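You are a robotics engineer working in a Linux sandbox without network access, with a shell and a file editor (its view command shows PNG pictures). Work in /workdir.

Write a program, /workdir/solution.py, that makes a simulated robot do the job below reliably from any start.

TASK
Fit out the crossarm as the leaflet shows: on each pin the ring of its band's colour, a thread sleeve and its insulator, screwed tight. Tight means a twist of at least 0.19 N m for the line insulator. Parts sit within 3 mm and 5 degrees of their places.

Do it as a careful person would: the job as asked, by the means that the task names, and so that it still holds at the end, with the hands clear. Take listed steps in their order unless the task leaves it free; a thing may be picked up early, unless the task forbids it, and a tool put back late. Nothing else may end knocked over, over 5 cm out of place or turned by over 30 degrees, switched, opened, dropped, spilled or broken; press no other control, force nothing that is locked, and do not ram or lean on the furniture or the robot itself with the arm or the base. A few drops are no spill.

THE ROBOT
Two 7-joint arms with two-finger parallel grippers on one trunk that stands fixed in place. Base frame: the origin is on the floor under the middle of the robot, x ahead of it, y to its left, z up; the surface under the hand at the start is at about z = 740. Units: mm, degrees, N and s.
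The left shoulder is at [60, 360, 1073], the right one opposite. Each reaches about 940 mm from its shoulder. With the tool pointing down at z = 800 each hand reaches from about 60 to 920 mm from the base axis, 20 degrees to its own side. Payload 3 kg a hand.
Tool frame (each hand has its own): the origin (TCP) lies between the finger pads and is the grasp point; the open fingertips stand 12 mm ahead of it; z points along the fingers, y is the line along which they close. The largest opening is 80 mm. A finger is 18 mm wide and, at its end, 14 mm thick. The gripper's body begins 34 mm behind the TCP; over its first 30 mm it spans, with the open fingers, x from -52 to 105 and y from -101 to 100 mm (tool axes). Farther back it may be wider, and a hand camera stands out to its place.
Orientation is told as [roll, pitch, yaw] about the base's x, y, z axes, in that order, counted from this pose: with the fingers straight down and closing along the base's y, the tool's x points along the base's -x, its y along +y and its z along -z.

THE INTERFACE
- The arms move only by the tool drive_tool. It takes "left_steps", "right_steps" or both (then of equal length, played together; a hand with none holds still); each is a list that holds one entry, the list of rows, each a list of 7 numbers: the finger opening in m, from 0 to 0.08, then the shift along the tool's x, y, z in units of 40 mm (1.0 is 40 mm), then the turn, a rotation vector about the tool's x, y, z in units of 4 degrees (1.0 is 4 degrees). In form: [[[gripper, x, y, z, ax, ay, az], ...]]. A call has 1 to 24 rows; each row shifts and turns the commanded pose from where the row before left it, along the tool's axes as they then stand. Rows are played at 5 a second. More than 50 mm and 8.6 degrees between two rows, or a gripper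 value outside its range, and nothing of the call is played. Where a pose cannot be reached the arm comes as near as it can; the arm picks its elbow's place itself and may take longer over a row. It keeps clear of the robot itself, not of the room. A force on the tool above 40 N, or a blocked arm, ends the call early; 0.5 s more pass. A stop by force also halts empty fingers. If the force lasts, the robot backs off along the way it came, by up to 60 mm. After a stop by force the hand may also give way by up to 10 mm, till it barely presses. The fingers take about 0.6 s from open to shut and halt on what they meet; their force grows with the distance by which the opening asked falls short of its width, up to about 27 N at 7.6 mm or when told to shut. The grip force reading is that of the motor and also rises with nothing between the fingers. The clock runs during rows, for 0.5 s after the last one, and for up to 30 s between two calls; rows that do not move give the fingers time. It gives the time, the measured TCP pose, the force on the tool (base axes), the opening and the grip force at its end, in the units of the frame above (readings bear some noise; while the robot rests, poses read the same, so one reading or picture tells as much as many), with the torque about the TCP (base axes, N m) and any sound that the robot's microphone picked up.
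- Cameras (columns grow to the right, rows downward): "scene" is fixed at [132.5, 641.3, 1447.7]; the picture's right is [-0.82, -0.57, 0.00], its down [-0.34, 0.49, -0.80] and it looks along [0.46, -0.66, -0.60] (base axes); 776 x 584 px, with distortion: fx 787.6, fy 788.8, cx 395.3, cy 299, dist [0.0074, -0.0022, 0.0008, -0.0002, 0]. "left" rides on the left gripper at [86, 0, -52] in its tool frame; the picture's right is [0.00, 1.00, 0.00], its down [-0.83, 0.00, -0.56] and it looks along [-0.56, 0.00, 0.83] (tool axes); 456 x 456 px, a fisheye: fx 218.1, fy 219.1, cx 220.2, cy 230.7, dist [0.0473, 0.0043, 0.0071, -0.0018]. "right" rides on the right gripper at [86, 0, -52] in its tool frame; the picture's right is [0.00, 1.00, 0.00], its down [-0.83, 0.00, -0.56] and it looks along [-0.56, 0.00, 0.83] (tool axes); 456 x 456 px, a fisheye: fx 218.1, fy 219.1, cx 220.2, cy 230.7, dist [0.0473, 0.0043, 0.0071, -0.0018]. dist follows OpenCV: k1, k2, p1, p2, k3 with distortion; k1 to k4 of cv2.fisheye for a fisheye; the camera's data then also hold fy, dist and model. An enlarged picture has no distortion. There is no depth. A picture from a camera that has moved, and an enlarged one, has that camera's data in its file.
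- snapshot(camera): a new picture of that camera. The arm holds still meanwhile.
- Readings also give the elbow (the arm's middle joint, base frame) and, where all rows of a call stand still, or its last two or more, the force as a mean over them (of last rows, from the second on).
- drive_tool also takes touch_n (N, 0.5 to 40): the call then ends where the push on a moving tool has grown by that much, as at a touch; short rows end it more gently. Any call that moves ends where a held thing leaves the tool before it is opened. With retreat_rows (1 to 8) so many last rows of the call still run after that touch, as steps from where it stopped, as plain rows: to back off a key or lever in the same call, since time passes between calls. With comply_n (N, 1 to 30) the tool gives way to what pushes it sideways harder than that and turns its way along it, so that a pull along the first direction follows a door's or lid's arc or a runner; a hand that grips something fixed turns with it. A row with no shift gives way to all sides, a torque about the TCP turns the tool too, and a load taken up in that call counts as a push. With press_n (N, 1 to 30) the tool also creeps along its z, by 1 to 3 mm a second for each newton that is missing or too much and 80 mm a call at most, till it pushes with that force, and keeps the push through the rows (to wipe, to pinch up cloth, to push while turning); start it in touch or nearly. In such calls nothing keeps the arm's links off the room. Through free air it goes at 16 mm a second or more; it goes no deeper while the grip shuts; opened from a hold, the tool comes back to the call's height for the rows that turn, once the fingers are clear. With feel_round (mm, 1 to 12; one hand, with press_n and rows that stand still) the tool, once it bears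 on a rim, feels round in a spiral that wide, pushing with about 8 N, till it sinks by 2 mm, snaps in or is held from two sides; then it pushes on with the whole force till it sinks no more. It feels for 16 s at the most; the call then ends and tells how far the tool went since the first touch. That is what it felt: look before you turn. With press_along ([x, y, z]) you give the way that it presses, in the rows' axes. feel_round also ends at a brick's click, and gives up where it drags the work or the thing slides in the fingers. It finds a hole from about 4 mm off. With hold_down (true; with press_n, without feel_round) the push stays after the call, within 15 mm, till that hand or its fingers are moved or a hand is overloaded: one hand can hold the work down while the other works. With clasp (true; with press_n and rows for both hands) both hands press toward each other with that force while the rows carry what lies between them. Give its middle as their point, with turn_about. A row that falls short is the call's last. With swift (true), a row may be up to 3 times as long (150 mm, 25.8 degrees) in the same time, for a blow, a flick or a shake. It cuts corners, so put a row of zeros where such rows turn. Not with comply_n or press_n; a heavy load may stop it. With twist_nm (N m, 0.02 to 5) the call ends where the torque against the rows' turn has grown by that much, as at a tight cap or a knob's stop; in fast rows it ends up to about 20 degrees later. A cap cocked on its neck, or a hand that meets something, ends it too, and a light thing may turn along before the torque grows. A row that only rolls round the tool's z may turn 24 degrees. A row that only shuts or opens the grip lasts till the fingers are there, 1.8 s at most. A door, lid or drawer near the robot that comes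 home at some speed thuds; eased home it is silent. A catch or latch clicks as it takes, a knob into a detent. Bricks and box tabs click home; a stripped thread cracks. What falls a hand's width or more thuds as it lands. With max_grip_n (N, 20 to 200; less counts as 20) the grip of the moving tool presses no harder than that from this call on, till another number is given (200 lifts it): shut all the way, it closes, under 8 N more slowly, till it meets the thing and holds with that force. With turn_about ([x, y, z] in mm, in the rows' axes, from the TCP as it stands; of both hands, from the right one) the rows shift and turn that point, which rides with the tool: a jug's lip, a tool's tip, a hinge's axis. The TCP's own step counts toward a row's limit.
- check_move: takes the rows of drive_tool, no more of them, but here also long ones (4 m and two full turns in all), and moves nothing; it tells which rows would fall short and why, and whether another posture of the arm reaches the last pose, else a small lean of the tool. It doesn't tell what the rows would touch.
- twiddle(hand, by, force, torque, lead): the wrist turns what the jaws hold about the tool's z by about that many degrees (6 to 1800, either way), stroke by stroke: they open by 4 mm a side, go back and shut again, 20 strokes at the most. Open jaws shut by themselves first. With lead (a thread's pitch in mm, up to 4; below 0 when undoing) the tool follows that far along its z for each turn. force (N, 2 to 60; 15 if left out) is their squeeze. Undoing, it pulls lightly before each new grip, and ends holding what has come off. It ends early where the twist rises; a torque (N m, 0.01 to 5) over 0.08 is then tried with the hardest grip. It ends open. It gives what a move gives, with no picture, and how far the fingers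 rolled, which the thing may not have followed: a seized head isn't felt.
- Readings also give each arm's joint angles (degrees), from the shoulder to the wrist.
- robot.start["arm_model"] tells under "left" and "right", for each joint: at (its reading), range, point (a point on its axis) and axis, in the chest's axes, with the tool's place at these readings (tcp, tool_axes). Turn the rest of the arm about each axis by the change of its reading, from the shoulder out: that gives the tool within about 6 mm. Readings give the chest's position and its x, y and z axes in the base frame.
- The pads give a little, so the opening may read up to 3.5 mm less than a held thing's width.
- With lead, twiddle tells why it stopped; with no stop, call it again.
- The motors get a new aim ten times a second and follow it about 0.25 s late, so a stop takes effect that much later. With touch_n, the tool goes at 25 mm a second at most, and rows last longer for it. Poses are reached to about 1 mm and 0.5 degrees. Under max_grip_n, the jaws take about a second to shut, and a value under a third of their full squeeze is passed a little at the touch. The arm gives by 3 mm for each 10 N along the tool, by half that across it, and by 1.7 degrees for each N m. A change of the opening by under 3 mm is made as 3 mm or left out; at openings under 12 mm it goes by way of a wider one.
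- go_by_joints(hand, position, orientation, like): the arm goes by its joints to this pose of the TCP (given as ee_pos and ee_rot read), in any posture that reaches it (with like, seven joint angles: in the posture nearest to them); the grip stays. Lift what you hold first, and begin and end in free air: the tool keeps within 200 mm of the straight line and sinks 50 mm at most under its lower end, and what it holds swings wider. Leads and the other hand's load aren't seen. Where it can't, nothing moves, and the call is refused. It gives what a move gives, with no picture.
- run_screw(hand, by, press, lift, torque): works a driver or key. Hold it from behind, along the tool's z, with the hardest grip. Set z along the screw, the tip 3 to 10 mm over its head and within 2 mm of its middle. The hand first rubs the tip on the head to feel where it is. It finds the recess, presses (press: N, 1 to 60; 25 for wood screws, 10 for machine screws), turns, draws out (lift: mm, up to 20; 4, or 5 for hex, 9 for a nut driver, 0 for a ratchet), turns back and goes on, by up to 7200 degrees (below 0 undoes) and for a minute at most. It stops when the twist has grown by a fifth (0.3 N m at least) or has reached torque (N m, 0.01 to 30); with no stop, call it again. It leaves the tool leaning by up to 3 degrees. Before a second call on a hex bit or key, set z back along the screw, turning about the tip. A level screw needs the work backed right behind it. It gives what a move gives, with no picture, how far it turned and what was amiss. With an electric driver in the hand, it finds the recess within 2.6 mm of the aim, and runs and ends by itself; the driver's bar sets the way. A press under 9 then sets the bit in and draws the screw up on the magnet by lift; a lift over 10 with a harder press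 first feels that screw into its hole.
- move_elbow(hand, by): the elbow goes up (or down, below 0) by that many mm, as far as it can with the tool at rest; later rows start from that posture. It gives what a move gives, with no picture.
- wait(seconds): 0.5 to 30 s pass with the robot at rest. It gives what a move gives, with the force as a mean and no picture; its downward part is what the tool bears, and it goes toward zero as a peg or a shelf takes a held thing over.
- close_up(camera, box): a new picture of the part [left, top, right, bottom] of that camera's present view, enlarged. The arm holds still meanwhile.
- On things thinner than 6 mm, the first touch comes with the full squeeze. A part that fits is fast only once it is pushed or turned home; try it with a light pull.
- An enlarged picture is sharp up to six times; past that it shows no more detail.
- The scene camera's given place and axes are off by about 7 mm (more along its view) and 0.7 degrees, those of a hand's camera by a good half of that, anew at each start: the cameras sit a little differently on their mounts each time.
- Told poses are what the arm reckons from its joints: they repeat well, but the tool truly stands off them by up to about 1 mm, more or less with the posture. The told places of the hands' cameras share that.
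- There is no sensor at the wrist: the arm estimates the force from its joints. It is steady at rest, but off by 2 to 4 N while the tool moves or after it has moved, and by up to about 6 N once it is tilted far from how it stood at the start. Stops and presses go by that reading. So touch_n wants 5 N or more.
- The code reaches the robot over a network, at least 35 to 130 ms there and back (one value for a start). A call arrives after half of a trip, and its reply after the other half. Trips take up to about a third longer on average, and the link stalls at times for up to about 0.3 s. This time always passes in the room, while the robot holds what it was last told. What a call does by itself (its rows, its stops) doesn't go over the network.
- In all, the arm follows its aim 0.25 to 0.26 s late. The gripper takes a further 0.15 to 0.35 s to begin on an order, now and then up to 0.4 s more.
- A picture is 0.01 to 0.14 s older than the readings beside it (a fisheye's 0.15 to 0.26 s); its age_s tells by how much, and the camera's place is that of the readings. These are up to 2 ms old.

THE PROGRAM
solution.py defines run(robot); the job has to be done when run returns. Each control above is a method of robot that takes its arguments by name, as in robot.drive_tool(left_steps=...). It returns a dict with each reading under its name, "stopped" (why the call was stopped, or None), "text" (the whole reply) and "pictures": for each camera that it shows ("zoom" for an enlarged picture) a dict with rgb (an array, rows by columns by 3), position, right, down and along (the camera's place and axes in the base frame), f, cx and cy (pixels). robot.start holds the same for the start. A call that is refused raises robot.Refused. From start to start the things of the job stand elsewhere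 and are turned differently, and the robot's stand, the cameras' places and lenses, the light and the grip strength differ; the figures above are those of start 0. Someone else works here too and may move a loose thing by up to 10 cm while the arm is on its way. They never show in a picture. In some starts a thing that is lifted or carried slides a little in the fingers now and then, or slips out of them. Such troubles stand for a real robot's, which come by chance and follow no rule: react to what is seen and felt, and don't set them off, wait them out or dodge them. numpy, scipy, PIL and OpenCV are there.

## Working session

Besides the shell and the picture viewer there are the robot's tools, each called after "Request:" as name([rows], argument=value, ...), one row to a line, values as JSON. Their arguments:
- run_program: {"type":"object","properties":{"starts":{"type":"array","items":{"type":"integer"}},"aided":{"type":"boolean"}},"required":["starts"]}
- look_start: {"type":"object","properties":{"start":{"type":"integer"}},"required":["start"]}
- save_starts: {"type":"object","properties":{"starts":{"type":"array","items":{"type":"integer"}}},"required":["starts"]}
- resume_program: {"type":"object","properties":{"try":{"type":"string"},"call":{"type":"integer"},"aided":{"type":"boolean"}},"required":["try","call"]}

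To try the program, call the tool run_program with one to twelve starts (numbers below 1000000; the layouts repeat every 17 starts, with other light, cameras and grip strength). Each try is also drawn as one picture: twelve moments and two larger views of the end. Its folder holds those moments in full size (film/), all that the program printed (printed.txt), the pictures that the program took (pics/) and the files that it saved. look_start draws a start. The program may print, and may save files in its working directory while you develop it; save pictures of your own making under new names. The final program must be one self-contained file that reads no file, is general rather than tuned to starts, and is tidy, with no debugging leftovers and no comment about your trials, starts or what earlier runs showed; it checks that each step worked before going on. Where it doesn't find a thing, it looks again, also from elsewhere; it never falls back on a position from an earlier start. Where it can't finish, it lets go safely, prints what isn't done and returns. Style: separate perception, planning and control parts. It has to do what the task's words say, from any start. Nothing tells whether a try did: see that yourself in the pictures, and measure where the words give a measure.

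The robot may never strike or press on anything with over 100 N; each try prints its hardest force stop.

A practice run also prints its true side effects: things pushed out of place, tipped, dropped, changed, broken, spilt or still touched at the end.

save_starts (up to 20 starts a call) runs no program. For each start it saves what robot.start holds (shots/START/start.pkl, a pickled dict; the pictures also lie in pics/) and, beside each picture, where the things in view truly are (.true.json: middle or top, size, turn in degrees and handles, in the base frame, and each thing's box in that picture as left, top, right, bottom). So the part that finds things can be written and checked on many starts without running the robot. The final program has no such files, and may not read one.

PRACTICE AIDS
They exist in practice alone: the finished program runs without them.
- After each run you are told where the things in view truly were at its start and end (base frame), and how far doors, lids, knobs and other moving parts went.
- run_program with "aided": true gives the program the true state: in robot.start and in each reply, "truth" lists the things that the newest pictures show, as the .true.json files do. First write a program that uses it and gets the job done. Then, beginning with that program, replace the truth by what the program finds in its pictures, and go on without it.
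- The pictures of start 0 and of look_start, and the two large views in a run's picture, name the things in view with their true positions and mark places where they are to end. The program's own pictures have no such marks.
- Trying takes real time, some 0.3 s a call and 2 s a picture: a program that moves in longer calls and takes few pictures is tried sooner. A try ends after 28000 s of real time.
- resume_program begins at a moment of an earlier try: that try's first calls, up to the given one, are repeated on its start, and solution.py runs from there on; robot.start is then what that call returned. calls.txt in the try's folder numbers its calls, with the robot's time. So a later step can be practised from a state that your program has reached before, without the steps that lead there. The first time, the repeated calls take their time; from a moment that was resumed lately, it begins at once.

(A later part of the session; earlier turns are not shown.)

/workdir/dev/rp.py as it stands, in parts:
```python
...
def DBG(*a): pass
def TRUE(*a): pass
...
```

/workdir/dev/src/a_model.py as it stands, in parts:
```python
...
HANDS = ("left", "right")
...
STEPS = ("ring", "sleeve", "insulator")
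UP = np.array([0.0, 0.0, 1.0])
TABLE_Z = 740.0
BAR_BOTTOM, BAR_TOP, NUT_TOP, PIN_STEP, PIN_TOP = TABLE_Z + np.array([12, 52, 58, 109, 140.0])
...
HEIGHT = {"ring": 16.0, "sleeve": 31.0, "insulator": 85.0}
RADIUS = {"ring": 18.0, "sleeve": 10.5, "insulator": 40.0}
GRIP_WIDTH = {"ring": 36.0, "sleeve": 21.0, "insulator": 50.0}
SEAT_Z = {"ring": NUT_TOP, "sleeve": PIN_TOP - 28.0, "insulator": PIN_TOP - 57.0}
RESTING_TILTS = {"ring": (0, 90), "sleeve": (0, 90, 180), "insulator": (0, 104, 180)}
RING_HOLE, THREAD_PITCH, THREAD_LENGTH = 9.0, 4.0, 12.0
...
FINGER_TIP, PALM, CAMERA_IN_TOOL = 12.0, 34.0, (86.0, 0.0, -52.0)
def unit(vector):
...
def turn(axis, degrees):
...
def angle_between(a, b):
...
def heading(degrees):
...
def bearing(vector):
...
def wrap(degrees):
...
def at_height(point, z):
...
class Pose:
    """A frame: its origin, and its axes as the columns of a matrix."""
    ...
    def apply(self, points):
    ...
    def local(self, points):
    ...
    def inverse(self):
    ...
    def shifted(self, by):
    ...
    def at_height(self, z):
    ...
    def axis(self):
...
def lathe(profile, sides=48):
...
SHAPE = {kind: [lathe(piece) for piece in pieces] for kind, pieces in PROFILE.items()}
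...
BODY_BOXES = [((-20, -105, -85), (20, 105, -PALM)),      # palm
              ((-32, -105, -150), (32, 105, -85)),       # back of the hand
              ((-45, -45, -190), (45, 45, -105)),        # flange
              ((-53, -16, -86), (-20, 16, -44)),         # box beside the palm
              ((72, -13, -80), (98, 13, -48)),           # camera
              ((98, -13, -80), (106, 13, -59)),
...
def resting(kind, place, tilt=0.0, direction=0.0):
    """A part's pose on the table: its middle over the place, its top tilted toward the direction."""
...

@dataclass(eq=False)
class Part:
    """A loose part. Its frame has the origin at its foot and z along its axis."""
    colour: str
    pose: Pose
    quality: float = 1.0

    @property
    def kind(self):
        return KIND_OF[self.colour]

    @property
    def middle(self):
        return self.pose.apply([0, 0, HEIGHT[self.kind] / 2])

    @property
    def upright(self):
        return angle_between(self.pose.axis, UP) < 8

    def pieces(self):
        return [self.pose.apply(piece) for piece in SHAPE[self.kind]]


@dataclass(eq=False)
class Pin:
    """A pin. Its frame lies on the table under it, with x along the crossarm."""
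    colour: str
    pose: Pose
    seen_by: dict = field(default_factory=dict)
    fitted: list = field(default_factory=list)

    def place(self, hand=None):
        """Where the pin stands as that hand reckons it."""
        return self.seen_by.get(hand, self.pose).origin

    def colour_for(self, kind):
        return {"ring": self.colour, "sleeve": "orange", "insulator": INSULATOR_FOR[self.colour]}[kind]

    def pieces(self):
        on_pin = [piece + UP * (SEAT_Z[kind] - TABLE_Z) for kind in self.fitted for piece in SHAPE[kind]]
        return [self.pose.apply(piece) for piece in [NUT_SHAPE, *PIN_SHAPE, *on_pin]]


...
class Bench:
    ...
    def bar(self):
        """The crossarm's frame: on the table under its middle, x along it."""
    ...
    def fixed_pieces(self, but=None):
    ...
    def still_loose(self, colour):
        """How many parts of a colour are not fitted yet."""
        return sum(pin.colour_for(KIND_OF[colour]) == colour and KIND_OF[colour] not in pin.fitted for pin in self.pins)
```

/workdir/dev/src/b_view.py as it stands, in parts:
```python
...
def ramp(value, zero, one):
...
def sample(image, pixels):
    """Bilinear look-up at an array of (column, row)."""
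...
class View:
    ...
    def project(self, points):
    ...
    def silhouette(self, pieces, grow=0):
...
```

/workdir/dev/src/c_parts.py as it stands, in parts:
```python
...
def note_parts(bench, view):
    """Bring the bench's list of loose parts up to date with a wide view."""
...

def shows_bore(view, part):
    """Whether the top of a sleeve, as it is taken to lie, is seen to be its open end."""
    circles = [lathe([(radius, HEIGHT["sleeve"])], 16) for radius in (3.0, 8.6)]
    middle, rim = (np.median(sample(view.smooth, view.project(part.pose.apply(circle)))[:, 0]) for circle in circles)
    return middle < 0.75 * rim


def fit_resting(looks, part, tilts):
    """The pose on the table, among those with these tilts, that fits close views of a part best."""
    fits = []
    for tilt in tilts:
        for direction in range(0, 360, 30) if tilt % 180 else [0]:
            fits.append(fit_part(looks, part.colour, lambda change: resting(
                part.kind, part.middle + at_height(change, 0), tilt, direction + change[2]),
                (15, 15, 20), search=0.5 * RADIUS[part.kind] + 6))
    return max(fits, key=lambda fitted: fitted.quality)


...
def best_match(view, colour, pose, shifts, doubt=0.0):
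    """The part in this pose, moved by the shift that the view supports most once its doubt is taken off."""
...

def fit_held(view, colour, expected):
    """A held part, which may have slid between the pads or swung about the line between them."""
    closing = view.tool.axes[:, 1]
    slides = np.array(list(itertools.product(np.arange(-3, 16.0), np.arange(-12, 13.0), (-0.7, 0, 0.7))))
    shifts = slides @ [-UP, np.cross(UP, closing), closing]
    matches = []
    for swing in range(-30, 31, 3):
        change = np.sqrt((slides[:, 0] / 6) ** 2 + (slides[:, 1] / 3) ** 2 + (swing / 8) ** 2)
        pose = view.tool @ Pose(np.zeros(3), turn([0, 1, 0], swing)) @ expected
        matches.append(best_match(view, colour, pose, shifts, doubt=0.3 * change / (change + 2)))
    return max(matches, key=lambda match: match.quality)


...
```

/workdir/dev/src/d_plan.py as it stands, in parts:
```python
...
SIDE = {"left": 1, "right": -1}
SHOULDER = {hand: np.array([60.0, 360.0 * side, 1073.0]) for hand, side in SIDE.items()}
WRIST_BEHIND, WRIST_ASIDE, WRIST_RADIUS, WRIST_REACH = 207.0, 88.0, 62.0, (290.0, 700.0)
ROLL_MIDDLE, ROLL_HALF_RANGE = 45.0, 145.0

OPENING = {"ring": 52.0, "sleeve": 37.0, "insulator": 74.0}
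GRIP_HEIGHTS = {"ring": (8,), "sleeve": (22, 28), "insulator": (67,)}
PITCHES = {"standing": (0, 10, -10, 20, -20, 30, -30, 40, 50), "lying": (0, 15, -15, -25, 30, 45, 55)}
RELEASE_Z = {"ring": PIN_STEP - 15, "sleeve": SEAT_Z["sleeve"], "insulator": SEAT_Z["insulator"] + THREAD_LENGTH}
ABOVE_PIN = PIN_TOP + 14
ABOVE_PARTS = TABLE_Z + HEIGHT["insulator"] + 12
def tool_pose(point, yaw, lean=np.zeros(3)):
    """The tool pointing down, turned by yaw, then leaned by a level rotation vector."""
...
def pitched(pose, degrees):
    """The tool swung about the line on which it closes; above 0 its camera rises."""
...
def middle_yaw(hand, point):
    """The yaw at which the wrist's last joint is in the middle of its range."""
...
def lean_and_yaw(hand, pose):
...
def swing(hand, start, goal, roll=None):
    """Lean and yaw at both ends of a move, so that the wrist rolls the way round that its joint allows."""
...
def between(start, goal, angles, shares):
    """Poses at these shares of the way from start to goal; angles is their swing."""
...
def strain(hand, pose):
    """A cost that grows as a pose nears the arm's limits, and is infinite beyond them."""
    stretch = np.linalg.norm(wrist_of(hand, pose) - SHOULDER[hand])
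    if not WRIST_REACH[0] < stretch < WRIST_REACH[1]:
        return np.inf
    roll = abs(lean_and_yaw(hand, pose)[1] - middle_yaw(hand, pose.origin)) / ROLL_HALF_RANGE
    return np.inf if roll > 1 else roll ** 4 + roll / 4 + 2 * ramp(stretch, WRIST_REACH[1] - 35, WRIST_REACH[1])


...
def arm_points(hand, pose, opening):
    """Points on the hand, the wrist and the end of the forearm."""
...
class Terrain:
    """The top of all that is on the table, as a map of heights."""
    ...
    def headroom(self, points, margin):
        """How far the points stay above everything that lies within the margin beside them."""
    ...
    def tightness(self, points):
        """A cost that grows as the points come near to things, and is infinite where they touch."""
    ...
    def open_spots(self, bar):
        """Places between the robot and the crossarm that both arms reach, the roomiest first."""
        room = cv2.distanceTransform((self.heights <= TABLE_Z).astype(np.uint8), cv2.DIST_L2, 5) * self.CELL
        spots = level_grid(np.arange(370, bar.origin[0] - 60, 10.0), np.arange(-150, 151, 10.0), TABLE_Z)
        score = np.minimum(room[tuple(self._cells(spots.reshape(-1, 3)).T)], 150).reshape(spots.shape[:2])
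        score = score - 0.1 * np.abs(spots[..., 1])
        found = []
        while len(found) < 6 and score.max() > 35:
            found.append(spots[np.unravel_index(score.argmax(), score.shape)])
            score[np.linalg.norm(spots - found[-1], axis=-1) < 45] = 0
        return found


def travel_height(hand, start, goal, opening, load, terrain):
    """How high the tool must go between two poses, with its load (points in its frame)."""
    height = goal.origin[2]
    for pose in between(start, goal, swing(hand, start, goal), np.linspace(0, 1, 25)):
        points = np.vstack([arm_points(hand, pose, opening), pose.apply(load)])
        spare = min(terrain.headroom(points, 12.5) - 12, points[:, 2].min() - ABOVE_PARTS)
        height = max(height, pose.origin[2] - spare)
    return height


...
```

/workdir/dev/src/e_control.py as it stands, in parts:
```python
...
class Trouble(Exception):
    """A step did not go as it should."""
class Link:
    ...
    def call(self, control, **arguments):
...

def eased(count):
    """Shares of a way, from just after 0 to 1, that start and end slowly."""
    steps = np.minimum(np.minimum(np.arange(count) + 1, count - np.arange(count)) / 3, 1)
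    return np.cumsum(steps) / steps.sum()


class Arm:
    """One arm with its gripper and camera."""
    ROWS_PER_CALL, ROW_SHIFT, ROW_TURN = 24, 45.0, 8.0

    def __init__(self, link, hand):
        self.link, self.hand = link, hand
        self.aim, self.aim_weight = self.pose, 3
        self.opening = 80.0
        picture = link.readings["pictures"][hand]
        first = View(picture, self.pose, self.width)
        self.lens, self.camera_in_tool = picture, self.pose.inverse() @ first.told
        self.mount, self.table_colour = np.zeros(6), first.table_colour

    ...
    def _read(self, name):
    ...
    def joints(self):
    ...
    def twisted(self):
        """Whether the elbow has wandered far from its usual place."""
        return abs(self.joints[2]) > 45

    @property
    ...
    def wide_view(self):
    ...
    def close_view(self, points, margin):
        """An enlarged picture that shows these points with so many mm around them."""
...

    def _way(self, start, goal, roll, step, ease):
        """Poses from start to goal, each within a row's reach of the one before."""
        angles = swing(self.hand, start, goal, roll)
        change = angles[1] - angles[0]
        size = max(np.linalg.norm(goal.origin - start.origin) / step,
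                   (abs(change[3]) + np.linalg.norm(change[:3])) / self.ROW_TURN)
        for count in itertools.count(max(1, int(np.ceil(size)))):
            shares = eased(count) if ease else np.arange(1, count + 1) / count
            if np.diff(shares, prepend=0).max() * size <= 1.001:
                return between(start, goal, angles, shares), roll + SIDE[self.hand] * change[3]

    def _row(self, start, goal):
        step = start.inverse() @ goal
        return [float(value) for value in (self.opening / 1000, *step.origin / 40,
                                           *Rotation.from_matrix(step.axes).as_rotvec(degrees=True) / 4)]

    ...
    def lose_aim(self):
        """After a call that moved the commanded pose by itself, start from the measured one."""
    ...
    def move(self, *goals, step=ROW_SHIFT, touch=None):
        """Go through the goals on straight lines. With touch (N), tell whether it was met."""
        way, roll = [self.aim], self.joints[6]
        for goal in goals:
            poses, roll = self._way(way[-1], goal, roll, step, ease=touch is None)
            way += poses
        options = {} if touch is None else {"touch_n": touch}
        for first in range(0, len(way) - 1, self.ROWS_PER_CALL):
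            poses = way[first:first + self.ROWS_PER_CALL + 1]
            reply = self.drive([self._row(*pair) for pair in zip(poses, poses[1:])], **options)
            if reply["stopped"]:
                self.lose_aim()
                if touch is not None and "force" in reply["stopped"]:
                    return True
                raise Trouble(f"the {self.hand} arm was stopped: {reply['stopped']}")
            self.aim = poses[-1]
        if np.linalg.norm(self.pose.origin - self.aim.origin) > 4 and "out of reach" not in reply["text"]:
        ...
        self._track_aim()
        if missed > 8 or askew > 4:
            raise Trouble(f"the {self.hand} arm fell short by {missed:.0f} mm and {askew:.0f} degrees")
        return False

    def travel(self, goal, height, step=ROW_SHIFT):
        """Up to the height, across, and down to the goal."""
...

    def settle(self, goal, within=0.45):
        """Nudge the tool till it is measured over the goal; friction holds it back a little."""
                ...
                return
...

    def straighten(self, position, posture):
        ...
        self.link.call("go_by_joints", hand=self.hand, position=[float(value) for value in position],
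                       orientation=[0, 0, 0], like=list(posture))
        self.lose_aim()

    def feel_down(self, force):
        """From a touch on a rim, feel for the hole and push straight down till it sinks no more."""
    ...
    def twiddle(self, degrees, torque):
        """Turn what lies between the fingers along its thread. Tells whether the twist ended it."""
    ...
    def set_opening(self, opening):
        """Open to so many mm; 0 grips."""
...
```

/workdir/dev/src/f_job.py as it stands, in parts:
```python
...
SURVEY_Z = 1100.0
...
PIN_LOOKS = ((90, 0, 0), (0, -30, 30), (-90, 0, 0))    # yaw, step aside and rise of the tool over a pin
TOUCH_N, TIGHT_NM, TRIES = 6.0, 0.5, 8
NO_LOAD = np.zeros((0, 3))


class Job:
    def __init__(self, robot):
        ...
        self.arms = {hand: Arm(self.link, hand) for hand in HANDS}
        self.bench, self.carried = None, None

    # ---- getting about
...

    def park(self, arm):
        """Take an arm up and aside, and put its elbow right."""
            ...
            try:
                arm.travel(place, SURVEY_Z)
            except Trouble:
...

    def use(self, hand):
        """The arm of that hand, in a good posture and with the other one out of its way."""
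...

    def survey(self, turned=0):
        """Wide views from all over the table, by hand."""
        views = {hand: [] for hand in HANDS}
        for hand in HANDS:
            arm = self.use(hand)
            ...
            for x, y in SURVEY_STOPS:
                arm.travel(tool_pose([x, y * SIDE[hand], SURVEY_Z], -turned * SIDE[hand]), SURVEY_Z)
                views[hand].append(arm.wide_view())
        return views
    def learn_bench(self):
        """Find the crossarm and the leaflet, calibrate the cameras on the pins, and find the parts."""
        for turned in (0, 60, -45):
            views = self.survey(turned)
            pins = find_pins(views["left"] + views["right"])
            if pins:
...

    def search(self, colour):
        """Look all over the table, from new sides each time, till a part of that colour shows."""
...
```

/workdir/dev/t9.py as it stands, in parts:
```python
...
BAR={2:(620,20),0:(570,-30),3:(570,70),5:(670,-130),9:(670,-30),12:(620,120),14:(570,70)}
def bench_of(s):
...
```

```bash
cd /workdir/dev; cp -r src src_v1; python3 - <<'E'
s=open('src/d_plan.py').read()
s=s.replace('''WRIST_BEHIND, WRIST_ASIDE, WRIST_RADIUS, WRIST_REACH = 207.0, 88.0, 62.0, (290.0, 700.0)''','''WRIST_BEHIND, WRIST_ASIDE, WRIST_RADIUS = 207.0, 88.0, 62.0
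WRIST_REACH, REACH_COSTS = (200, 290, 665, 700), (6, 0, 0, 2)''')
s=s.replace('''OPENING = {"ring": 52.0, "sleeve": 37.0, "insulator": 74.0}
''','')
s=s.replace('''PITCHES = {"standing": (0, 10, -10, 20, -20, 30, -30, 40, 50), "lying": (0, 15, -15, -25, 30, 45, 55)}''','''PITCHES = (0, 10, -10, 20, -20, 30, -30, 40, 50)''')
s=s.replace('''    if not WRIST_REACH[0] < stretch < WRIST_REACH[1]:
        return np.inf
    roll = abs(lean_and_yaw(hand, pose)[1] - middle_yaw(hand, pose.origin)) / ROLL_HALF_RANGE
    return np.inf if roll > 1 else roll ** 4 + roll / 4 + 2 * ramp(stretch, WRIST_REACH[1] - 35, WRIST_REACH[1])
''','''    if not WRIST_REACH[0] < stretch < WRIST_REACH[-1]:
        return np.inf
    lean, yaw = lean_and_yaw(hand, pose)
    roll, lean = abs(yaw - middle_yaw(hand, pose.origin)) / ROLL_HALF_RANGE, np.linalg.norm(lean)
    if roll > 1 or lean > 100:
        return np.inf
    return roll ** 4 + roll / 4 + lean / 15 + (lean / 45) ** 2 + np.interp(stretch, WRIST_REACH, REACH_COSTS)
''')
s=s.replace('''        """Places between the robot and the crossarm that both arms reach, the roomiest first."""''','''        """Places between the robot and the crossarm; those with most room and near the middle first."""''')
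s=s.replace("np.arange(-150, 151, 10.0)","np.arange(-400, 401, 10.0)")
s=s.replace('''        score = score - 0.1 * np.abs(spots[..., 1])
        found = []
        while len(found) < 6 and score.max() > 35:
''','''        score = (score > 55) * (score + 100 - 0.3 * np.abs(spots[..., 1]))
        found = []
        while len(found) < 8 and score.max() > 0:
''').replace("axis=-1) < 45] = 0","axis=-1) < 70] = 0")
i=s.index('@dataclass(eq=False)\nclass Grasp')
s=s[:i]+'''@dataclass(eq=False)
class Move:
    """A way for one hand to take a part and to let it go: on a pin, or else on the table."""
    hand: str
    part: Part
    grip: Pose
    cost: float
    release: Pose = None
    pin: Pin = None

    @cached_property
    def held(self):
        """The part in the tool's frame."""
        return replace(self.part, pose=self.grip.inverse() @ self.part.pose)

    @property
    def by_its_ends(self):
        return abs(self.held.pose.axis[1]) > 0.7

    @property
    def width(self):
        return (HEIGHT if self.by_its_ends else GRIP_WIDTH)[self.part.kind]

    @property
    def opening(self):
        return max(self.width + 16, 1.45 * self.width)

    @property
    def manner(self):
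        """Moves of the same manner can let the part go in the same ways."""
        return self.hand, *np.round(self.held.pose.axis, 1), *np.round(self.held.middle)

    @property
    def target(self):
        return self.release @ self.held.pose


def by_cost(moves):
    return sorted((move for move in moves if move.cost < np.inf), key=lambda move: move.cost)


def touches_body(held):
    points = np.vstack(held.pieces())
    return any(np.all((points > np.subtract(low, 3)) & (points < np.add(high, 3)), axis=1).any()
               for low, high in BODY_BOXES)


def above_table(pose):
    """The tool raised, if need be, till its fingertips clear the table."""
    fingertips = pose.apply([(x, 0, FINGER_TIP) for x in (-9, 9)])[:, 2].min()
    return pose.shifted(UP * max(TABLE_Z + 3.5 - fingertips, 0))


def effort(move, pose, terrain):
    """The cost of lowering the hand to a pose from above."""
    cost = max(strain(move.hand, pose), strain(move.hand, pose.shifted(110 * UP)))
    return cost if cost == np.inf else cost + terrain.tightness(arm_points(move.hand, pose, move.opening))


def grips(part):
    """The tool's poses at which the fingers close on a part, each with a cost."""
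    standing, along = abs(part.pose.axis[2]) > 0.9, bearing(part.pose.axis)
    yaws = np.arange(0, 360, 15) if standing else (along, along + 180)
    places = [(height, yaw, height / 30) for height in GRIP_HEIGHTS[part.kind] for yaw in yaws]
    if not standing and part.kind != "insulator":
        places += [(HEIGHT[part.kind] / 2, along + side, 3) for side in (-90, 90)]
    for (height, yaw, cost), pitch in itertools.product(places, PITCHES):
        pose = pitched(tool_pose(part.pose.apply([0, 0, height]), yaw), pitch)
        yield above_table(pose.shifted(at_height(pose.axis, 0) * (-12 if standing else 0))), cost


def grasps(part, terrain, hands=HANDS):
    """All ways to take a part from the table, the easiest first."""
    moves = [Move(hand, part, pose, cost) for pose, cost in grips(part) for hand in hands]
    return by_cost(replace(move, cost=move.cost + effort(move, move.grip, terrain))
                   for move in moves if not touches_body(move.held))


def all_round(pose, point):
    """The pose turned about the upright through a point, in steps."""
    return [Pose(point, turn(UP, yaw)) @ pose.shifted(-point) for yaw in range(0, 360, 15)]


def releases_on_pin(move, pin):
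    if move.by_its_ends or move.hand not in pin.seen_by:
        return []
    foot = at_height(pin.place(move.hand), RELEASE_Z[move.part.kind])
    return [(pose, 0) for pose in all_round(Pose(foot) @ move.held.pose.inverse(), foot)]


def releases_on_table(move, spot):
    """The tool's poses at which its part stands or lies at a spot, or nearly so, each with a cost."""
    found = []
    for pitch in range(-40, 56, 5):
        pose = pitched(tool_pose(np.zeros(3), 0), pitch)
        part = replace(move.held, pose=pose @ move.held.pose)
        tilt = angle_between(part.pose.axis, UP)
        askew = min(abs(tilt - resting_tilt) for resting_tilt in RESTING_TILTS[part.kind][:2])
        if askew < 12:
            lowest = at_height(part.middle, np.vstack(part.pieces())[:, 2].min())
            cost = askew / 3 + 3 * (tilt > 45)
            found += [(turned, cost) for turned in all_round(above_table(pose.shifted(spot - lowest)), spot)]
    return found


def with_releases(moves, releases, terrain, pin=None):
    """The moves, each continued to the best few of the poses that releases(move) gives."""
    best, found = {}, []
    for move in moves:
        if move.manner not in best:
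            costs = [(cost + effort(move, pose, terrain), pose) for pose, cost in releases(move)]
            best[move.manner] = sorted(costs, key=lambda option: option[0])[:6]
        found += [replace(move, cost=move.cost + cost, release=pose, pin=pin) for cost, pose in best[move.manner]]
    return by_cost(found)


def settled(move):
    """The part as it comes to rest when a move lets it go on the table."""
    part = replace(move.part, pose=move.target)
    tilt = min(RESTING_TILTS[part.kind], key=lambda tilt: abs(tilt - angle_between(part.pose.axis, UP)))
    return replace(part, pose=resting(part.kind, part.middle, tilt, bearing(part.pose.axis)))


def moves_onto_pin(bench, part, pin):
    moves = grasps(part, Terrain(bench.pieces(part)), list(pin.seen_by))
    return with_releases(moves, lambda move: releases_on_pin(move, pin), Terrain(bench.pieces(part, pin)), pin)


def moves_aside(bench, part, pin=None):
    """Moves that take a part to an open spot; with a pin, such that it can go onto that pin from there."""
    terrain = Terrain(bench.pieces(part))
    moves, rest = grasps(part, terrain), replace(bench, parts=[other for other in bench.parts if other is not part])
    for spot in Terrain(bench.pieces()).open_spots(bench.bar) if pin is None else terrain.open_spots(bench.bar):
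        found, onward = with_releases(moves, lambda move: releases_on_table(move, spot), terrain), {}
        for move in found if pin else ():
            lie = tuple(np.round(move.target.axis * 3))
            if lie not in onward:
                onward[lie] = min((on.cost for on in moves_onto_pin(rest, settled(move), pin)), default=np.inf)
            move.cost += onward[lie]
        if by_cost(found):
            return by_cost(found)
    return []


def neighbours(bench, place, but):
    """The loose parts that the hand could meet while it works at a place, the nearest first."""
    apart = {part: np.linalg.norm((part.middle - place)[:2]) for part in bench.parts if part is not but}
    return sorted((part for part in apart if apart[part] < 190), key=apart.get)


def ease_of_taking(part, pieces):
    return min((move.cost for move in grasps(part, Terrain(pieces))), default=np.inf)


def hemmed_in_by(bench, pin, part):
    """A loose part that would be hard to take once this part is on the pin; or None."""
    later = replace(pin, mounted=pin.mounted + [part.kind]).pieces()
    for other in neighbours(bench, pin.place(), part):
        pieces = bench.pieces(part, other)
        if ease_of_taking(other, pieces + later) > max(ease_of_taking(other, pieces) + 3, 10):
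            return other
    return None


def candidates(bench, pin, kind):
    """The loose parts that suit a pin. Like parts go to their pins in the order in which they stand."""
    colour, along = pin.colour_for(kind), bench.bar.axes[:, 0]
    waiting = [other for other in bench.pins if other.colour_for(kind) == colour and kind not in other.done]
    parts = sorted((part for part in bench.parts if part.colour == colour), key=lambda part: part.middle @ along)
    if len(parts) == len(waiting):
        return np.roll(parts, -waiting.index(pin)).tolist()
    return sorted(parts, key=lambda part: np.linalg.norm(part.middle - pin.place()))


def plans(bench, part, pin):
    """Lists of moves that bring a part nearer to its pin, the most direct list first."""
    direct = moves_onto_pin(bench, part, pin)
    in_the_way = hemmed_in_by(bench, pin, part) if direct else None
    if in_the_way:
        yield moves_aside(bench, in_the_way)
    yield [move for move in direct if move.cost < 18]
    yield by_cost(direct + moves_aside(bench, part, pin))
    yield moves_aside(bench, part)
    blockers = neighbours(bench, part.middle, part)
    for blocker in sorted(blockers, key=lambda other: ease_of_taking(part, bench.pieces(part, other)) == np.inf):
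        yield moves_aside(bench, blocker)


def look_poses(hand, part, near, terrain):
    """Poses from which a hand sees a part well, those most like the pose near first.

    A part that lies is best seen from the side of one of its ends.
    """
    top, lying = at_height(part.middle, TABLE_Z + 130 + HEIGHT[part.kind] / 2), abs(part.pose.axis[2]) < 0.7
    found = []
    for yaw, pitch in itertools.product(range(0, 360, 30), (0, 15, -15, 30)):
        pose = pitched(tool_pose(top - 60 * lying * heading(yaw), yaw), pitch)
        pose = pose.shifted(UP * max(12 - terrain.headroom(arm_points(hand, pose, 80), 12.5), 0))
        camera = pose.apply(CAMERA_IN_TOOL)
        rim = at_height(part.middle, TABLE_Z + 4) + lathe([(RADIUS[part.kind], 0)], 12)
        rays = rim[:, None] + np.linspace(0.05, 0.8, 40)[:, None] * (camera - rim)[:, None]
        blocked = np.mean([terrain.headroom(ray, 0) < 0 for ray in rays])
        sidelong = lying * ramp(abs(unit(camera - part.middle) @ part.pose.axis), 0.55, 0.2)
        unlike = np.degrees(Rotation.from_matrix(pose.axes @ near.axes.T).magnitude())
        found.append((strain(hand, pose) + 8 * blocked + 6 * sidelong + unlike / 90
                      + (pose.origin[2] - top[2]) / 60, pose))
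    return [pose for cost, pose in sorted(found, key=lambda option: option[0]) if cost < np.inf]


'''
open('src/d_plan.py','w').write(s)

s=open('src/a_model.py').read()
s=s.replace('''    fitted: list = field(default_factory=list)
''','''    mounted: list = field(default_factory=list)     # the kinds of part that were put on it
    done: list = field(default_factory=list)        # those that were then found to sit right
''').replace("for kind in self.fitted for","for kind in self.mounted for").replace("not in pin.fitted for","not in pin.done for")
open('src/a_model.py','w').write(s)
E
cat t9.py
```

```text
from rp import *
BAR={2:(620,20),0:(570,-30),3:(570,70),5:(670,-130),9:(670,-30),12:(620,120),14:(570,70)}
def bench_of(s):
    T=truth(s); x,y=BAR[s]
    pins=[Pin(c,Pose(np.array([x,y+300-200*i,740.]),turn(UP,-90))) for i,c in enumerate(BAND_COLOURS)]
    for p in pins:
        for h in HANDS:
            if strain(h,tool_pose(at_height(p.place(),ABOVE_PIN+90),middle_yaw(h,p.place())))<np.inf: p.seen_by[h]=p.pose
    b=Bench(pins); cols={'phase ring':list(BAND_COLOURS),'thread sleeve':['orange']*4}
    ins=['brown']*3+['white']
    for t in T:
        if t['name']=='leaflet': b.leaflet=Pose(np.array([t['centre'][0]-96,t['centre'][1],740.]))
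        elif t['name'] in cols or 'insulator' in t['name']:
            c=cols.get(t['name'],ins).pop(0); b.parts.append(Part(c,resting(KIND_OF[c],np.array(t['centre']))))
    return b
for s in BAR if __name__=="__main__" else []:
    b=bench_of(s); out=[]; t0=time.time()
    for kind in STEPS:
        for pin in b.pins:
            part=assign(b,pin,kind)
            if part is None: out.append('none'); continue
            g=plan_move(b,part,pin)
            out.append('FAIL' if g is None else '%s%.0f/%.0f%s'%(g.hand[0],g.cost,angle_between(g.pose.axis,-UP),'R' if g.stop else ''))
            if g is None: print('   ',s,part.colour,part.middle,'pin',pin.place(),'dx',part.middle[0]-pin.place()[0],'ngrasps',len(grasps(part,Terrain(b.pieces(part)))),'near',[(o.colour,(o.middle-part.middle)[:2]) for o in b.parts if o is not part and np.linalg.norm(o.middle-part.middle)<130],b.leaflet and b.leaflet.origin)
            b.parts.remove(part); pin.fitted.append(kind)
    print(s,' '.join(out),round(time.time()-t0,1))
```

```bash
cd /workdir/dev; python3 - <<'E'
s=open('src/d_plan.py').read()
i=s.index('def travel_height'); j=s.index('@dataclass(eq=False)\nclass Move')
s=s[:i]+'''def over(start, goal, height):
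    """Up to a height, across, and down to the goal."""
    height = max(height, goal.origin[2])
    return ([start.at_height(height)] * bool(start.origin[2] < height - 3) + [goal.at_height(height)]
            + [goal] * bool(goal.origin[2] < height - 1))


def route(hand, start, goal, opening, terrain, held=None):
    """The poses through which the tool gets to a goal, over whatever is in the way."""
    height, load = goal.origin[2], np.vstack(held.pieces()) if held else np.zeros((0, 3))
    for pose in between(start, goal, swing(hand, start, goal), np.linspace(0, 1, 25)):
        points = np.vstack([arm_points(hand, pose, opening), pose.apply(load)])
        spare = min(terrain.headroom(points, 12.5) - 12, points[:, 2].min() - ABOVE_PARTS)
        height = max(height, pose.origin[2] - spare)
    return over(start, goal, height)


'''+s[j:]
s=s.replace('''    @property
    def target(self):
        return self.release @ self.held.pose
''','''    @property
    def target(self):
        """The part's pose where it is let go."""
        return self.release @ self.held.pose

    @property
    def above_part(self):
        return self.grip.at_height(max(ABOVE_PARTS + 20, self.grip.origin[2] + 40))

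    @property
    def rise(self):
        """How far above its target the part is brought before it is lowered."""
        return UP * (ABOVE_PIN - RELEASE_Z[self.part.kind] if self.pin else ABOVE_PARTS - TABLE_Z)

    def course(self, start, terrain):
        """All poses that the tool goes through."""
        return (route(self.hand, start, self.above_part, self.opening, terrain) + [self.grip]
                + route(self.hand, self.grip, self.release.shifted(self.rise), self.width, terrain, self.held)
                + [self.release])
''')
open('src/d_plan.py','w').write(s)

s=open('src/e_control.py').read()
s=s.replace('''        self.opening = 80.0
        picture''','''        self.opening, self.shaken = 80.0, False
        picture''')
s=s.replace('''        """Whether the elbow has wandered far from its usual place."""
        return abs(self.joints[2]) > 45
''','''        """Whether the elbow has wandered far from its usual place, or the arm has failed to follow."""
        return self.shaken or abs(self.joints[2]) > 45
''')
s=s.replace('''    @property
    def twist(self):
        """The torque against a clockwise turn, seen from above."""
        return float(self._read("moment")[2])

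    def holds(self, kind):
        return self.opening == 0 and abs(self.width - GRIP_WIDTH[kind] + 1) < 4
''','''    def holds(self, width):
        return self.opening == 0 and abs(self.width - width + 1) < 4
''')
i=s.index('    def _way('); j=s.index('    def _row(')
s=s[:i]+'''    def _way(self, goals, shift, turn_by, ease=False):
        """Poses from the aim through the goals, each within this shift and turn of the one before."""
        way, roll = [self.aim], self.joints[6]
        for goal in goals:
            angles = swing(self.hand, way[-1], goal, roll)
            change = angles[1] - angles[0]
            size = max(np.linalg.norm(goal.origin - way[-1].origin) / shift,
                       (abs(change[3]) + np.linalg.norm(change[:3])) / turn_by)
            way += between(way[-1], goal, angles, shares_of_way(size, ease))
            roll += SIDE[self.hand] * change[3]
        return way

'''+s[j:]
i=s.index('def eased('); j=s.index('class Arm')
s=s[:i]+'''def shares_of_way(size, ease):
    """Shares from just after 0 to 1, at most 1 / size apart; with ease, they start and end slowly."""
    for count in itertools.count(max(1, int(np.ceil(size)))):
        steps = np.minimum(np.minimum(np.arange(count) + 1, count - np.arange(count)), 3 if ease else 1)
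        if steps.max() * size <= 1.001 * steps.sum():
            return np.cumsum(steps) / steps.sum()


'''+s[j:]
s=s.replace('''        way, roll = [self.aim], self.joints[6]
        for goal in goals:
            poses, roll = self._way(way[-1], goal, roll, step, ease=touch is None)
            way += poses
        options''','''        way = self._way(goals, step, self.ROW_TURN, ease=touch is None)
        options''')
s=s.replace('''        if missed > 8 or askew > 4:
''','''        if missed > 8 or askew > 4:
            self.shaken = True
''')
i=s.index('    def travel('); j=s.index('    def settle(')
s=s[:i]+'''    def can_follow(self, goals):
        """Whether the arm would get through these poses."""
        way = self._way(goals, 400, 50)[:self.ROWS_PER_CALL + 1]
        rows = [self._row(*pair) for pair in zip(way, way[1:])]
        text = self.link.call("check_move", **{f"{self.hand}_steps": [rows]})["text"]
        DBG("check", len(rows), text[:230]) if "fall short" in text else None
        return "would fall short" not in text

'''+s[j:]
s=s.replace('''                       orientation=[0, 0, 0], like=list(posture))
''','''                       orientation=[0, 0, 0], like=list(posture))
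        self.shaken = False
''')
open('src/e_control.py','w').write(s)

s=open('src/c_parts.py').read()
i=s.index('def shows_bore'); j=s.index('def fit_resting')
s=s[:i]+'''def is_reversed(views, sleeve):
    """Whether a sleeve's open end is where its closed top is taken to be: the bore looks dark."""
    def facing(view):
        return unit(view.camera.origin - sleeve.middle) @ sleeve.pose.axis

    view = max(views, key=lambda view: abs(facing(view)))
    sees_top = facing(view) > 0
    circles = [sleeve.pose.apply(lathe([(radius, HEIGHT["sleeve"] * sees_top)], 24)) for radius in (2, 4.5, 8.3)]
    *middle, rim = (sample(view.smooth, view.project(circle))[:, 0] for circle in circles)
    DBG("bore", facing(view), np.percentile(middle, 25) / np.median(rim))
    return (np.percentile(middle, 25) < 0.8 * np.median(rim)) == sees_top


'''+s[j:]
s=s.replace('''def fit_held(view, colour, expected):
    """A held part, which may have slid between the pads or swung about the line between them."""
''','''def fit_held(view, held):
    """A held part in the tool's frame: it may have slid between the pads, or swung about the line between them."""
''').replace('''@ expected
        matches.append(best_match(view, colour, pose, shifts, doubt=0.3 * change / (change + 2)))
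    return max(matches, key=lambda match: match.quality)
''','''@ held.pose
        matches.append(best_match(view, held.colour, pose, shifts, doubt=0.3 * change / (change + 2)))
    best = max(matches, key=lambda match: match.quality)
    return replace(best, pose=view.tool.inverse() @ best.pose)
''')
open('src/c_parts.py','w').write(s)

s=open('src/a_model.py').read()
s=s.replace('''    def pieces(self):
        return [self.pose.apply(piece) for piece in SHAPE[self.kind]]
''','''    def pieces(self):
        return [self.pose.apply(piece) for piece in SHAPE[self.kind]]

    def reversed(self):
        return replace(self, pose=self.pose @ Pose(UP * HEIGHT[self.kind], turn([0, 1, 0], 180)))
''')
open('src/a_model.py','w').write(s)

s=open('src/f_job.py').read()
s=s.replace('''TOUCH_N, TIGHT_NM, TRIES = 6.0, 0.5, 8
NO_LOAD = np.zeros((0, 3))
''','''SURVEY_YAWS = (0, 60, -45, 130)
TOUCH_N, PRESS_N, TIGHT_NM = 6.0, 9.0, 0.5
SEAT_TOLERANCE = {"ring": 8.0, "sleeve": 3.5, "insulator": 4.0}     # for heights as the camera measures them
GOES_PER_PART = 10
''')
s=s.replace('''        self.bench, self.carried = None, None
''','''        self.bench = None
        self.under_way = None       # the move whose part is in the hand
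        self.ruled_out = []         # moves that the arms could not follow
        self.survey_yaws = itertools.cycle(SURVEY_YAWS)
''')
i=s.index('    def go('); j=s.index('    def park(')
s=s[:i]+'''    def go(self, arm, goal, held=None):
        arm.move(*route(arm.hand, arm.aim, goal, arm.width, Terrain(self.bench.fixed_pieces()), held))

'''+s[j:]
s=s.replace("arm.travel(place, SURVEY_Z)","arm.move(*over(arm.aim, place, SURVEY_Z))")
s=s.replace('''    def survey(self, turned=0):
        """Wide views from all over the table, by hand."""
        views = {hand: [] for hand in HANDS}
''','''    def survey(self):
        """Wide views from all over the table, by hand; each survey looks from new sides."""
        views, yaw = {hand: [] for hand in HANDS}, next(self.survey_yaws)
''').replace('''                arm.travel(tool_pose([x, y * SIDE[hand], SURVEY_Z], -turned * SIDE[hand]), SURVEY_Z)
''','''                arm.move(*over(arm.aim, tool_pose([x, y * SIDE[hand], SURVEY_Z], -yaw * SIDE[hand]), SURVEY_Z))
''').replace('''        for turned in (0, 60, -45):
            views = self.survey(turned)
''','''        for _ in SURVEY_YAWS:
            views = self.survey()
''')
i=s.index('    def search(')
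s=s[:i]+'''    def search(self):
        for views in self.survey().values():
            for view in views:
                note_parts(self.bench, view)

    def close_look(self, arm, part):
        view = arm.close_view(np.vstack(part.pieces()), 8 + 0.4 * RADIUS[part.kind])
        return view, view.silhouette(self.bench.fixed_pieces(), grow=4)

    def look_again(self, arm, part, looks):
        """A close look at a part from another side than these."""
        poses = look_poses(arm.hand, part, arm.aim, Terrain(self.bench.pieces(part)))
        self.go(arm, max(poses, default=arm.aim, key=lambda pose: all(
            np.linalg.norm(pose.apply(CAMERA_IN_TOOL) - view.camera.origin) > 90 for view, _ in looks)))
        return self.close_look(arm, part)

    def examine(self, arm, part, near):
        """Go over a part and measure how it rests; it replaces the one in the bench's list."""
        poses = look_poses(arm.hand, part, near, Terrain(self.bench.pieces(part)))
        if not poses:
            raise Trouble(f"the {part.kind} is out of sight")
        self.go(arm, poses[0])
        note_parts(self.bench, arm.wide_view())
        alike = [other for other in self.bench.parts if other.colour == part.colour]
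        found = min(alike, key=lambda other: np.linalg.norm(other.middle - part.middle), default=None)
        if found is None or np.linalg.norm(found.middle - part.middle) > 60:
            raise Trouble(f"the {part.colour} {part.kind} is no longer where it was")
        self.bench.parts.remove(found)
        looks = [self.close_look(arm, found)]
        fitted = fit_resting(looks, found, [0])
        DBG("examine", part.colour, part.middle - fitted.middle, fitted.middle, fitted.quality, TRUE(fitted.middle))
        if fitted.quality < 0.65:
            looks.append(self.look_again(arm, found, looks))
            fitted = fit_resting(looks, found, RESTING_TILTS[part.kind])
            DBG("examine2", fitted.middle, fitted.pose.axis, fitted.quality, TRUE(fitted.middle))
            if fitted.quality < 0.35:
                raise Trouble(f"what looked like the {part.colour} {part.kind} is something else")
        if part.kind == "sleeve":
            if abs(fitted.pose.axis[2]) < 0.5:
                looks.append(self.look_again(arm, fitted, []))
            if is_reversed([view for view, _ in looks], fitted):
                fitted = fitted.reversed()
        self.bench.parts.append(fitted)
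        return fitted

    def measure_hold(self, arm, move, held):
        """How a held part now sits in the fingers; the same one if it has not moved."""
        if not arm.holds(move.width):
            raise Trouble(f"the {held.kind} is no longer in the hand")
        seen = fit_held(arm.close_view(arm.pose.apply(np.vstack(held.pieces())), 14), held)
        moved = np.linalg.norm(seen.middle - held.middle) > 2.2 or angle_between(seen.pose.axis, held.pose.axis) > 5
        DBG("hold", held.colour, seen.quality, seen.middle - held.middle, round(angle_between(seen.pose.axis, held.pose.axis)), "MOVED" * bool(moved), TRUE(arm.pose.apply(held.middle)), round(angle_between(arm.pose.axes @ held.pose.axis, UP)))
        return seen if moved and seen.quality > 0.25 else held

    def height_on_pin(self, arm, pin, kind):
        """How high the foot of the part of that kind on a pin is; None if three looks show none."""
        place = pin.place(arm.hand)
        above = at_height(place, max(ABOVE_PIN + 30, SEAT_Z[kind] + HEIGHT[kind] + 45))
        middle = middle_yaw(arm.hand, above)
        yaw = np.clip(wrap(lean_and_yaw(arm.hand, arm.aim)[1] - middle), -120, 120)
        for turned in np.array([0, -60, -120]) * np.sign(yaw) + yaw:
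            self.go(arm, tool_pose(above, middle + turned))
            ends = [at_height(place, z) for z in (SEAT_Z[kind], max(SEAT_Z[kind] + HEIGHT[kind] + 15, PIN_TOP))]
            height = height_on_pin(arm.close_view(np.array(ends), RADIUS[kind] + 5), pin.colour_for(kind), place)
            DBG("on pin", kind, height and height - SEAT_Z[kind], TRUE(at_height(place, SEAT_Z[kind] + HEIGHT[kind] / 2), kind))
            if height is not None:
                return height
        return None

    # ---- handling

    def grasp(self, arm, move):
        """Close the fingers on a part; returns it in the tool's frame."""
        arm.set_opening(move.opening)
        self.go(arm, move.above_part)
        if arm.move(move.grip, step=5, touch=TOUCH_N + 2):
            raise Trouble(f"the hand met something on its way to the {move.part.kind}")
        arm.settle(move.grip, within=0.6)
        arm.set_opening(0)
        DBG("pick", arm.hand, move.part.colour, move.cost, arm.width, arm.pose.origin - move.grip.origin, round(angle_between(move.grip.axis, -UP)), move.release and round(angle_between(move.release.axis, -UP)), "pin" if move.pin else "aside", TRUE(move.part.middle))
        if not arm.holds(move.width):
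            raise Trouble(f"the fingers did not get the {move.part.kind}")
        return replace(move.held, pose=move.held.pose.shifted(arm.pose.local(move.grip.origin) * [1, 0, 1]))

    def hover(self, arm, move, held):
        """Carry a part to above its target, allowing for how it sits in the fingers by then."""
        above = move.target.shifted(move.rise)
        for _ in range(3):
            self.go(arm, above @ held.pose.inverse(), held)
            before, held = held, self.measure_hold(arm, move, held)
            if held is before:
                break
        arm.settle(above @ held.pose.inverse())
        return held

    def let_go(self, arm, move):
        arm.set_opening(move.opening)
        self.under_way = None
        arm.move(arm.aim.at_height(max(arm.aim.origin[2] + 40, ABOVE_PIN + 30)))

    def put_on_table(self, arm, move, held):
        self.hover(arm, move, held)
        arm.move(arm.aim.shifted(-move.rise), step=5, touch=TOUCH_N)
        self.bench.parts.append(settled(move))
        self.let_go(arm, move)

    def lower_onto_pin(self, arm, held):
        """Lower a part that is over its pin, feeling for the pin if it sticks. Tells whether it went on."""
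        def short_by():
            return (arm.pose @ held.pose).origin[2] - RELEASE_Z[held.kind]

        touched = arm.move(arm.aim.shifted(-UP * (short_by() + (0 if held.kind == "ring" else 4))), step=3, touch=TOUCH_N)
        DBG("lowered", held.kind, touched, short_by(), arm.force)
        if short_by() > (20 if held.kind == "ring" else 5):
            arm.feel_down(PRESS_N)
            DBG("felt", held.kind, short_by(), arm.force)
        return short_by() < (25 if held.kind == "ring" else 14)

    def put_on_pin(self, arm, move, held):
        for _ in range(3):
            held = self.hover(arm, move, held)
            if self.lower_onto_pin(arm, held):
                return self.let_go(arm, move)
        raise Trouble(f"the {held.kind} did not go onto the {move.pin.colour} pin")

    def grasp_on_pin(self, arm, pin, kind, height):
        """Close the fingers on a part that is on a pin, from straight above; returns the move and the part as held."""
        part = Part(pin.colour_for(kind), Pose(at_height(pin.place(arm.hand), height)))
        grip = tool_pose(part.pose.apply(UP * GRIP_HEIGHTS[kind][0]), middle_yaw(arm.hand, part.middle))
        move = Move(arm.hand, part, grip, 0.0)
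        return move, self.grasp(arm, move)

    def screw_tight(self, arm, pin, height):
        """Turn the insulator on a pin home. Tells whether the twist rose as asked."""
        move, _ = self.grasp_on_pin(arm, pin, "insulator", height or SEAT_Z["insulator"] + THREAD_LENGTH / 2)
        if height is None or height < SEAT_Z["insulator"] + THREAD_LENGTH / 2:
            # It may have dropped past the start of the thread: it takes there when it is drawn up.
            caught = arm.move(arm.aim.shifted((THREAD_LENGTH + 1) * UP), step=2, touch=TOUCH_N + 2)
            DBG("drawn up", caught, arm.pose.origin[2] - move.grip.origin[2])
        arm.set_opening(move.opening)
        tight = any(arm.twiddle(360 * THREAD_LENGTH / THREAD_PITCH, TIGHT_NM) for _ in range(2))
        self.let_go(arm, move)
        return tight

    def recover(self):
        """Leave both hands empty and raised; a part that is still held goes back to where it came from."""
        move = self.under_way
        for arm in self.arms.values():
            arm.lose_aim()
            if move and move.hand == arm.hand and arm.holds(move.width):
                if arm.shaken:
                    self.park(arm)
                self.put_on_table(arm, replace(move, release=move.grip, pin=None), move.held)
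            if arm.opening == 0:
                arm.set_opening(min(arm.width + 20, 80))
            if arm.aim.origin[2] < SURVEY_Z - 100:
                arm.move(arm.aim.at_height(SURVEY_Z - 90))
                arm.set_opening(80)
                note_parts(self.bench, arm.wide_view())
        self.under_way = None

    # ---- the steps

    def next_moves(self, pin, kind):
        """The best list of moves toward getting a part of that kind onto a pin."""
        for part in candidates(self.bench, pin, kind):
            for moves in plans(self.bench, part, pin):
                moves = [move for move in moves if not any(move.is_like(other) for other in self.ruled_out)]
                if moves:
                    return moves
        self.search()
        raise Trouble(f"no {pin.colour_for(kind)} {kind} was found that can be taken")

    def bring(self, pin, kind):
        """One move toward getting a part onto a pin; it may as well end on the table."""
        first = self.next_moves(pin, kind)[0]
        arm = self.use(first.hand)
        part = self.examine(arm, first.part, first.grip)
        moves, terrain = self.next_moves(pin, kind), Terrain(self.bench.fixed_pieces())
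        moves = [move for move in moves
                 if move.part is part and move.hand == arm.hand and move.cost < moves[0].cost + 6]
        move = next((move for move in moves[:40] if arm.can_follow(move.course(arm.aim, terrain))), None)
        if move is None:
            DBG("no move", len(moves))
            self.ruled_out += moves[:1]
            return
        held = self.grasp(arm, move)
        self.bench.parts.remove(part)
        self.under_way = move
        if move.pin is None:
            return self.put_on_table(arm, move, held)
        try:
            self.put_on_pin(arm, move, held)
        finally:
            pin.mounted.append(kind)

    def finish(self, pin, kind):
        """See to it that the part on a pin is seated, and an insulator tight."""
        arm = self.use(min(pin.seen_by, key=lambda hand: np.linalg.norm(self.arms[hand].aim.origin - pin.place())))
        height, ready = self.height_on_pin(arm, pin, kind), True
        if kind == "insulator":
            try:
                ready = self.screw_tight(arm, pin, height)
            finally:
                if height is None and arm.opening == 0 and arm.width < GRIP_WIDTH["sleeve"] + 4:
                    pin.mounted.remove(kind)
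            height = self.height_on_pin(arm, pin, kind) or SEAT_Z[kind]
        elif height is None:
            pin.mounted.remove(kind)
            raise Trouble(f"the {kind} is not on the pin")
        elif height > SEAT_Z[kind] + SEAT_TOLERANCE[kind]:
            move, held = self.grasp_on_pin(arm, pin, kind, max(height, RELEASE_Z[kind]))
            self.lower_onto_pin(arm, held)
            self.let_go(arm, move)
        if not ready or height > SEAT_Z[kind] + SEAT_TOLERANCE[kind]:
            raise Trouble(f"the {kind} is not home yet")
        pin.done.append(kind)

    def work_on(self, pin, kind):
        """One go at a pin's next part; whatever goes wrong, the hands are left ready for another."""
        try:
            if kind not in pin.mounted:
                self.bring(pin, kind)
            if kind in pin.mounted:
                self.finish(pin, kind)
        except Trouble as trouble:
            print(f"{pin.colour} pin, {kind}: {trouble}"[:90])
            DBG("TROUBLE", pin.colour, kind, trouble)
            self.recover()

    def do(self):
        self.learn_bench()
        for step, kind in enumerate(STEPS):
            for _ in range(GOES_PER_PART // 2):
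                for pin in self.bench.pins:
                    for _ in range(2):
                        if len(pin.done) == step:
                            self.work_on(pin, kind)
        for arm in self.arms.values():
            self.park(arm)


def run(robot):
    Job(robot).do()
'''
open('src/f_job.py','w').write(s)
s=open('src/d_plan.py').read()
s=s.replace('''    def course(self, start''','''    def is_like(self, other):
        return (self.hand == other.hand and self.pin is other.pin
                and np.linalg.norm(self.part.middle - other.part.middle) < 10)

    def course(self, start''')
open('src/d_plan.py','w').write(s)
E
python3 - <<'E'
s=open('/workdir/dev/t9.py').read()
i=s.index('for s in BAR if')
s=s[:i]+'''def simulate(b,verbose=False):
    out=[]
    for kind in STEPS:
        for pin in b.pins:
            for go in range(5):
                if kind in pin.done: break
                moves=next((m for p in candidates(b,pin,kind) for m in plans(b,p,pin) if m),None)
                if moves is None: out.append('FAIL'); break
                g=moves[0]
                out.append('%s%.0f/%.0f/%.0f%s'%(g.hand[0],g.cost,angle_between(g.grip.axis,-UP),angle_between(g.release.axis,-UP),'' if g.pin else 'R'+g.part.colour[0]+'E'*g.by_its_ends))
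                b.parts.remove(g.part)
                if g.pin: pin.mounted.append(kind); pin.done.append(kind)
                else: b.parts.append(settled(g))
    return out
for s in BAR if __name__=="__main__" else []:
    t0=time.time(); print(s,' '.join(simulate(bench_of(s))),round(time.time()-t0,1))
'''
open('/workdir/dev/t9.py','w').write(s)
E
timeout 570 python3 t9.py
```

```text
Traceback (most recent call last):
  File "/workdir/dev/t9.py", line 31, in <module>
    t0=time.time(); print(s,' '.join(simulate(bench_of(s))),round(time.time()-t0,1))
                                     ~~~~~~~~^^^^^^^^^^^^^
  File "/workdir/dev/t9.py", line 25, in simulate
    out.append('%s%.0f/%.0f/%.0f%s'%(g.hand[0],g.cost,angle_between(g.grip.axis,-UP),angle_between(g.release.axis,-UP),'' if g.pin else 'R'+g.part.colour[0]+'E'*g.by_its_ends))
                                                                                                                                                             ~~~^~~~~~~~~~~~~~
TypeError: can't multiply sequence by non-int of type 'numpy.bool'
```

```bash
cd /workdir/dev; sed -i "s/'E'\*g.by_its_ends/'E'*int(g.by_its_ends)/" t9.py; timeout 570 python3 t9.py; cat truth.py; ls ../shots
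```

```text
2 l7/10/10 l0/0/0 r3/0/0 r1/0/0 l7/10/10 l2/0/0 r1/0/0 r3/0/0 l2/0/0 r2/0/0 r2/0/0 l5/0/0Rw r2/0/0 25.1
0 l1/0/0 l0/0/0 l0/0/0 r0/0/0 l14/50/50 l2/10/10 r4/10/10 r1/0/0 l2/0/0 r2/0/0 l2/0/0 r9/20/20 26.1
3 l0/0/0 l3/10/10 l0/0/0 r0/0/0 l1/0/0 r1/0/0 r1/0/0 r1/0/0 l2/0/0 r2/0/0 r2/0/0 l4/0/0Rw r2/0/0 25.4
5 l0/0/0 l5/20/20 r0/0/0 r0/0/0 l5/10/10 l1/0/0 r2/10/10 r1/0/0 l4/10/10 r2/0/0 r2/0/0 r6/10/10 20.6
9 l0/0/0 r7/20/20 r7/30/30 r4/20/20 l3/10/10 l1/0/0 r6/10/10 r6/0/0 l4/10/10 l3/0/0Rw r3/0/0 r3/0/0 r2/0/0 20.8
12 l2/0/0 l0/0/0 l4/20/20 r3/10/10 l6/30/30 l6/10/10 l1/0/0 l2/10/10 l2/0/0 l2/0/0 r2/0/0 l4/10/10 20.1
14 l2/10/10 l2/10/10 l9/30/30 r0/0/0 l1/0/0 l6/20/20 r1/0/0 r4/10/10 l2/0/0 r2/0/0 r4/10/10 r5/10/10 25.7
import json,numpy as np
def truth(i):
    th={}
    for c in ['scene','left','right']:
        for t in json.load(open(f'/workdir/shots/{i%17}/pics/000_{c}.true.json'))['things']: th[(t['name'],tuple(t['centre']))]=t
    return list(th.values())
0
1
10
11
12
13
14
15
16
2
3
4
5
6
7
8
9
```

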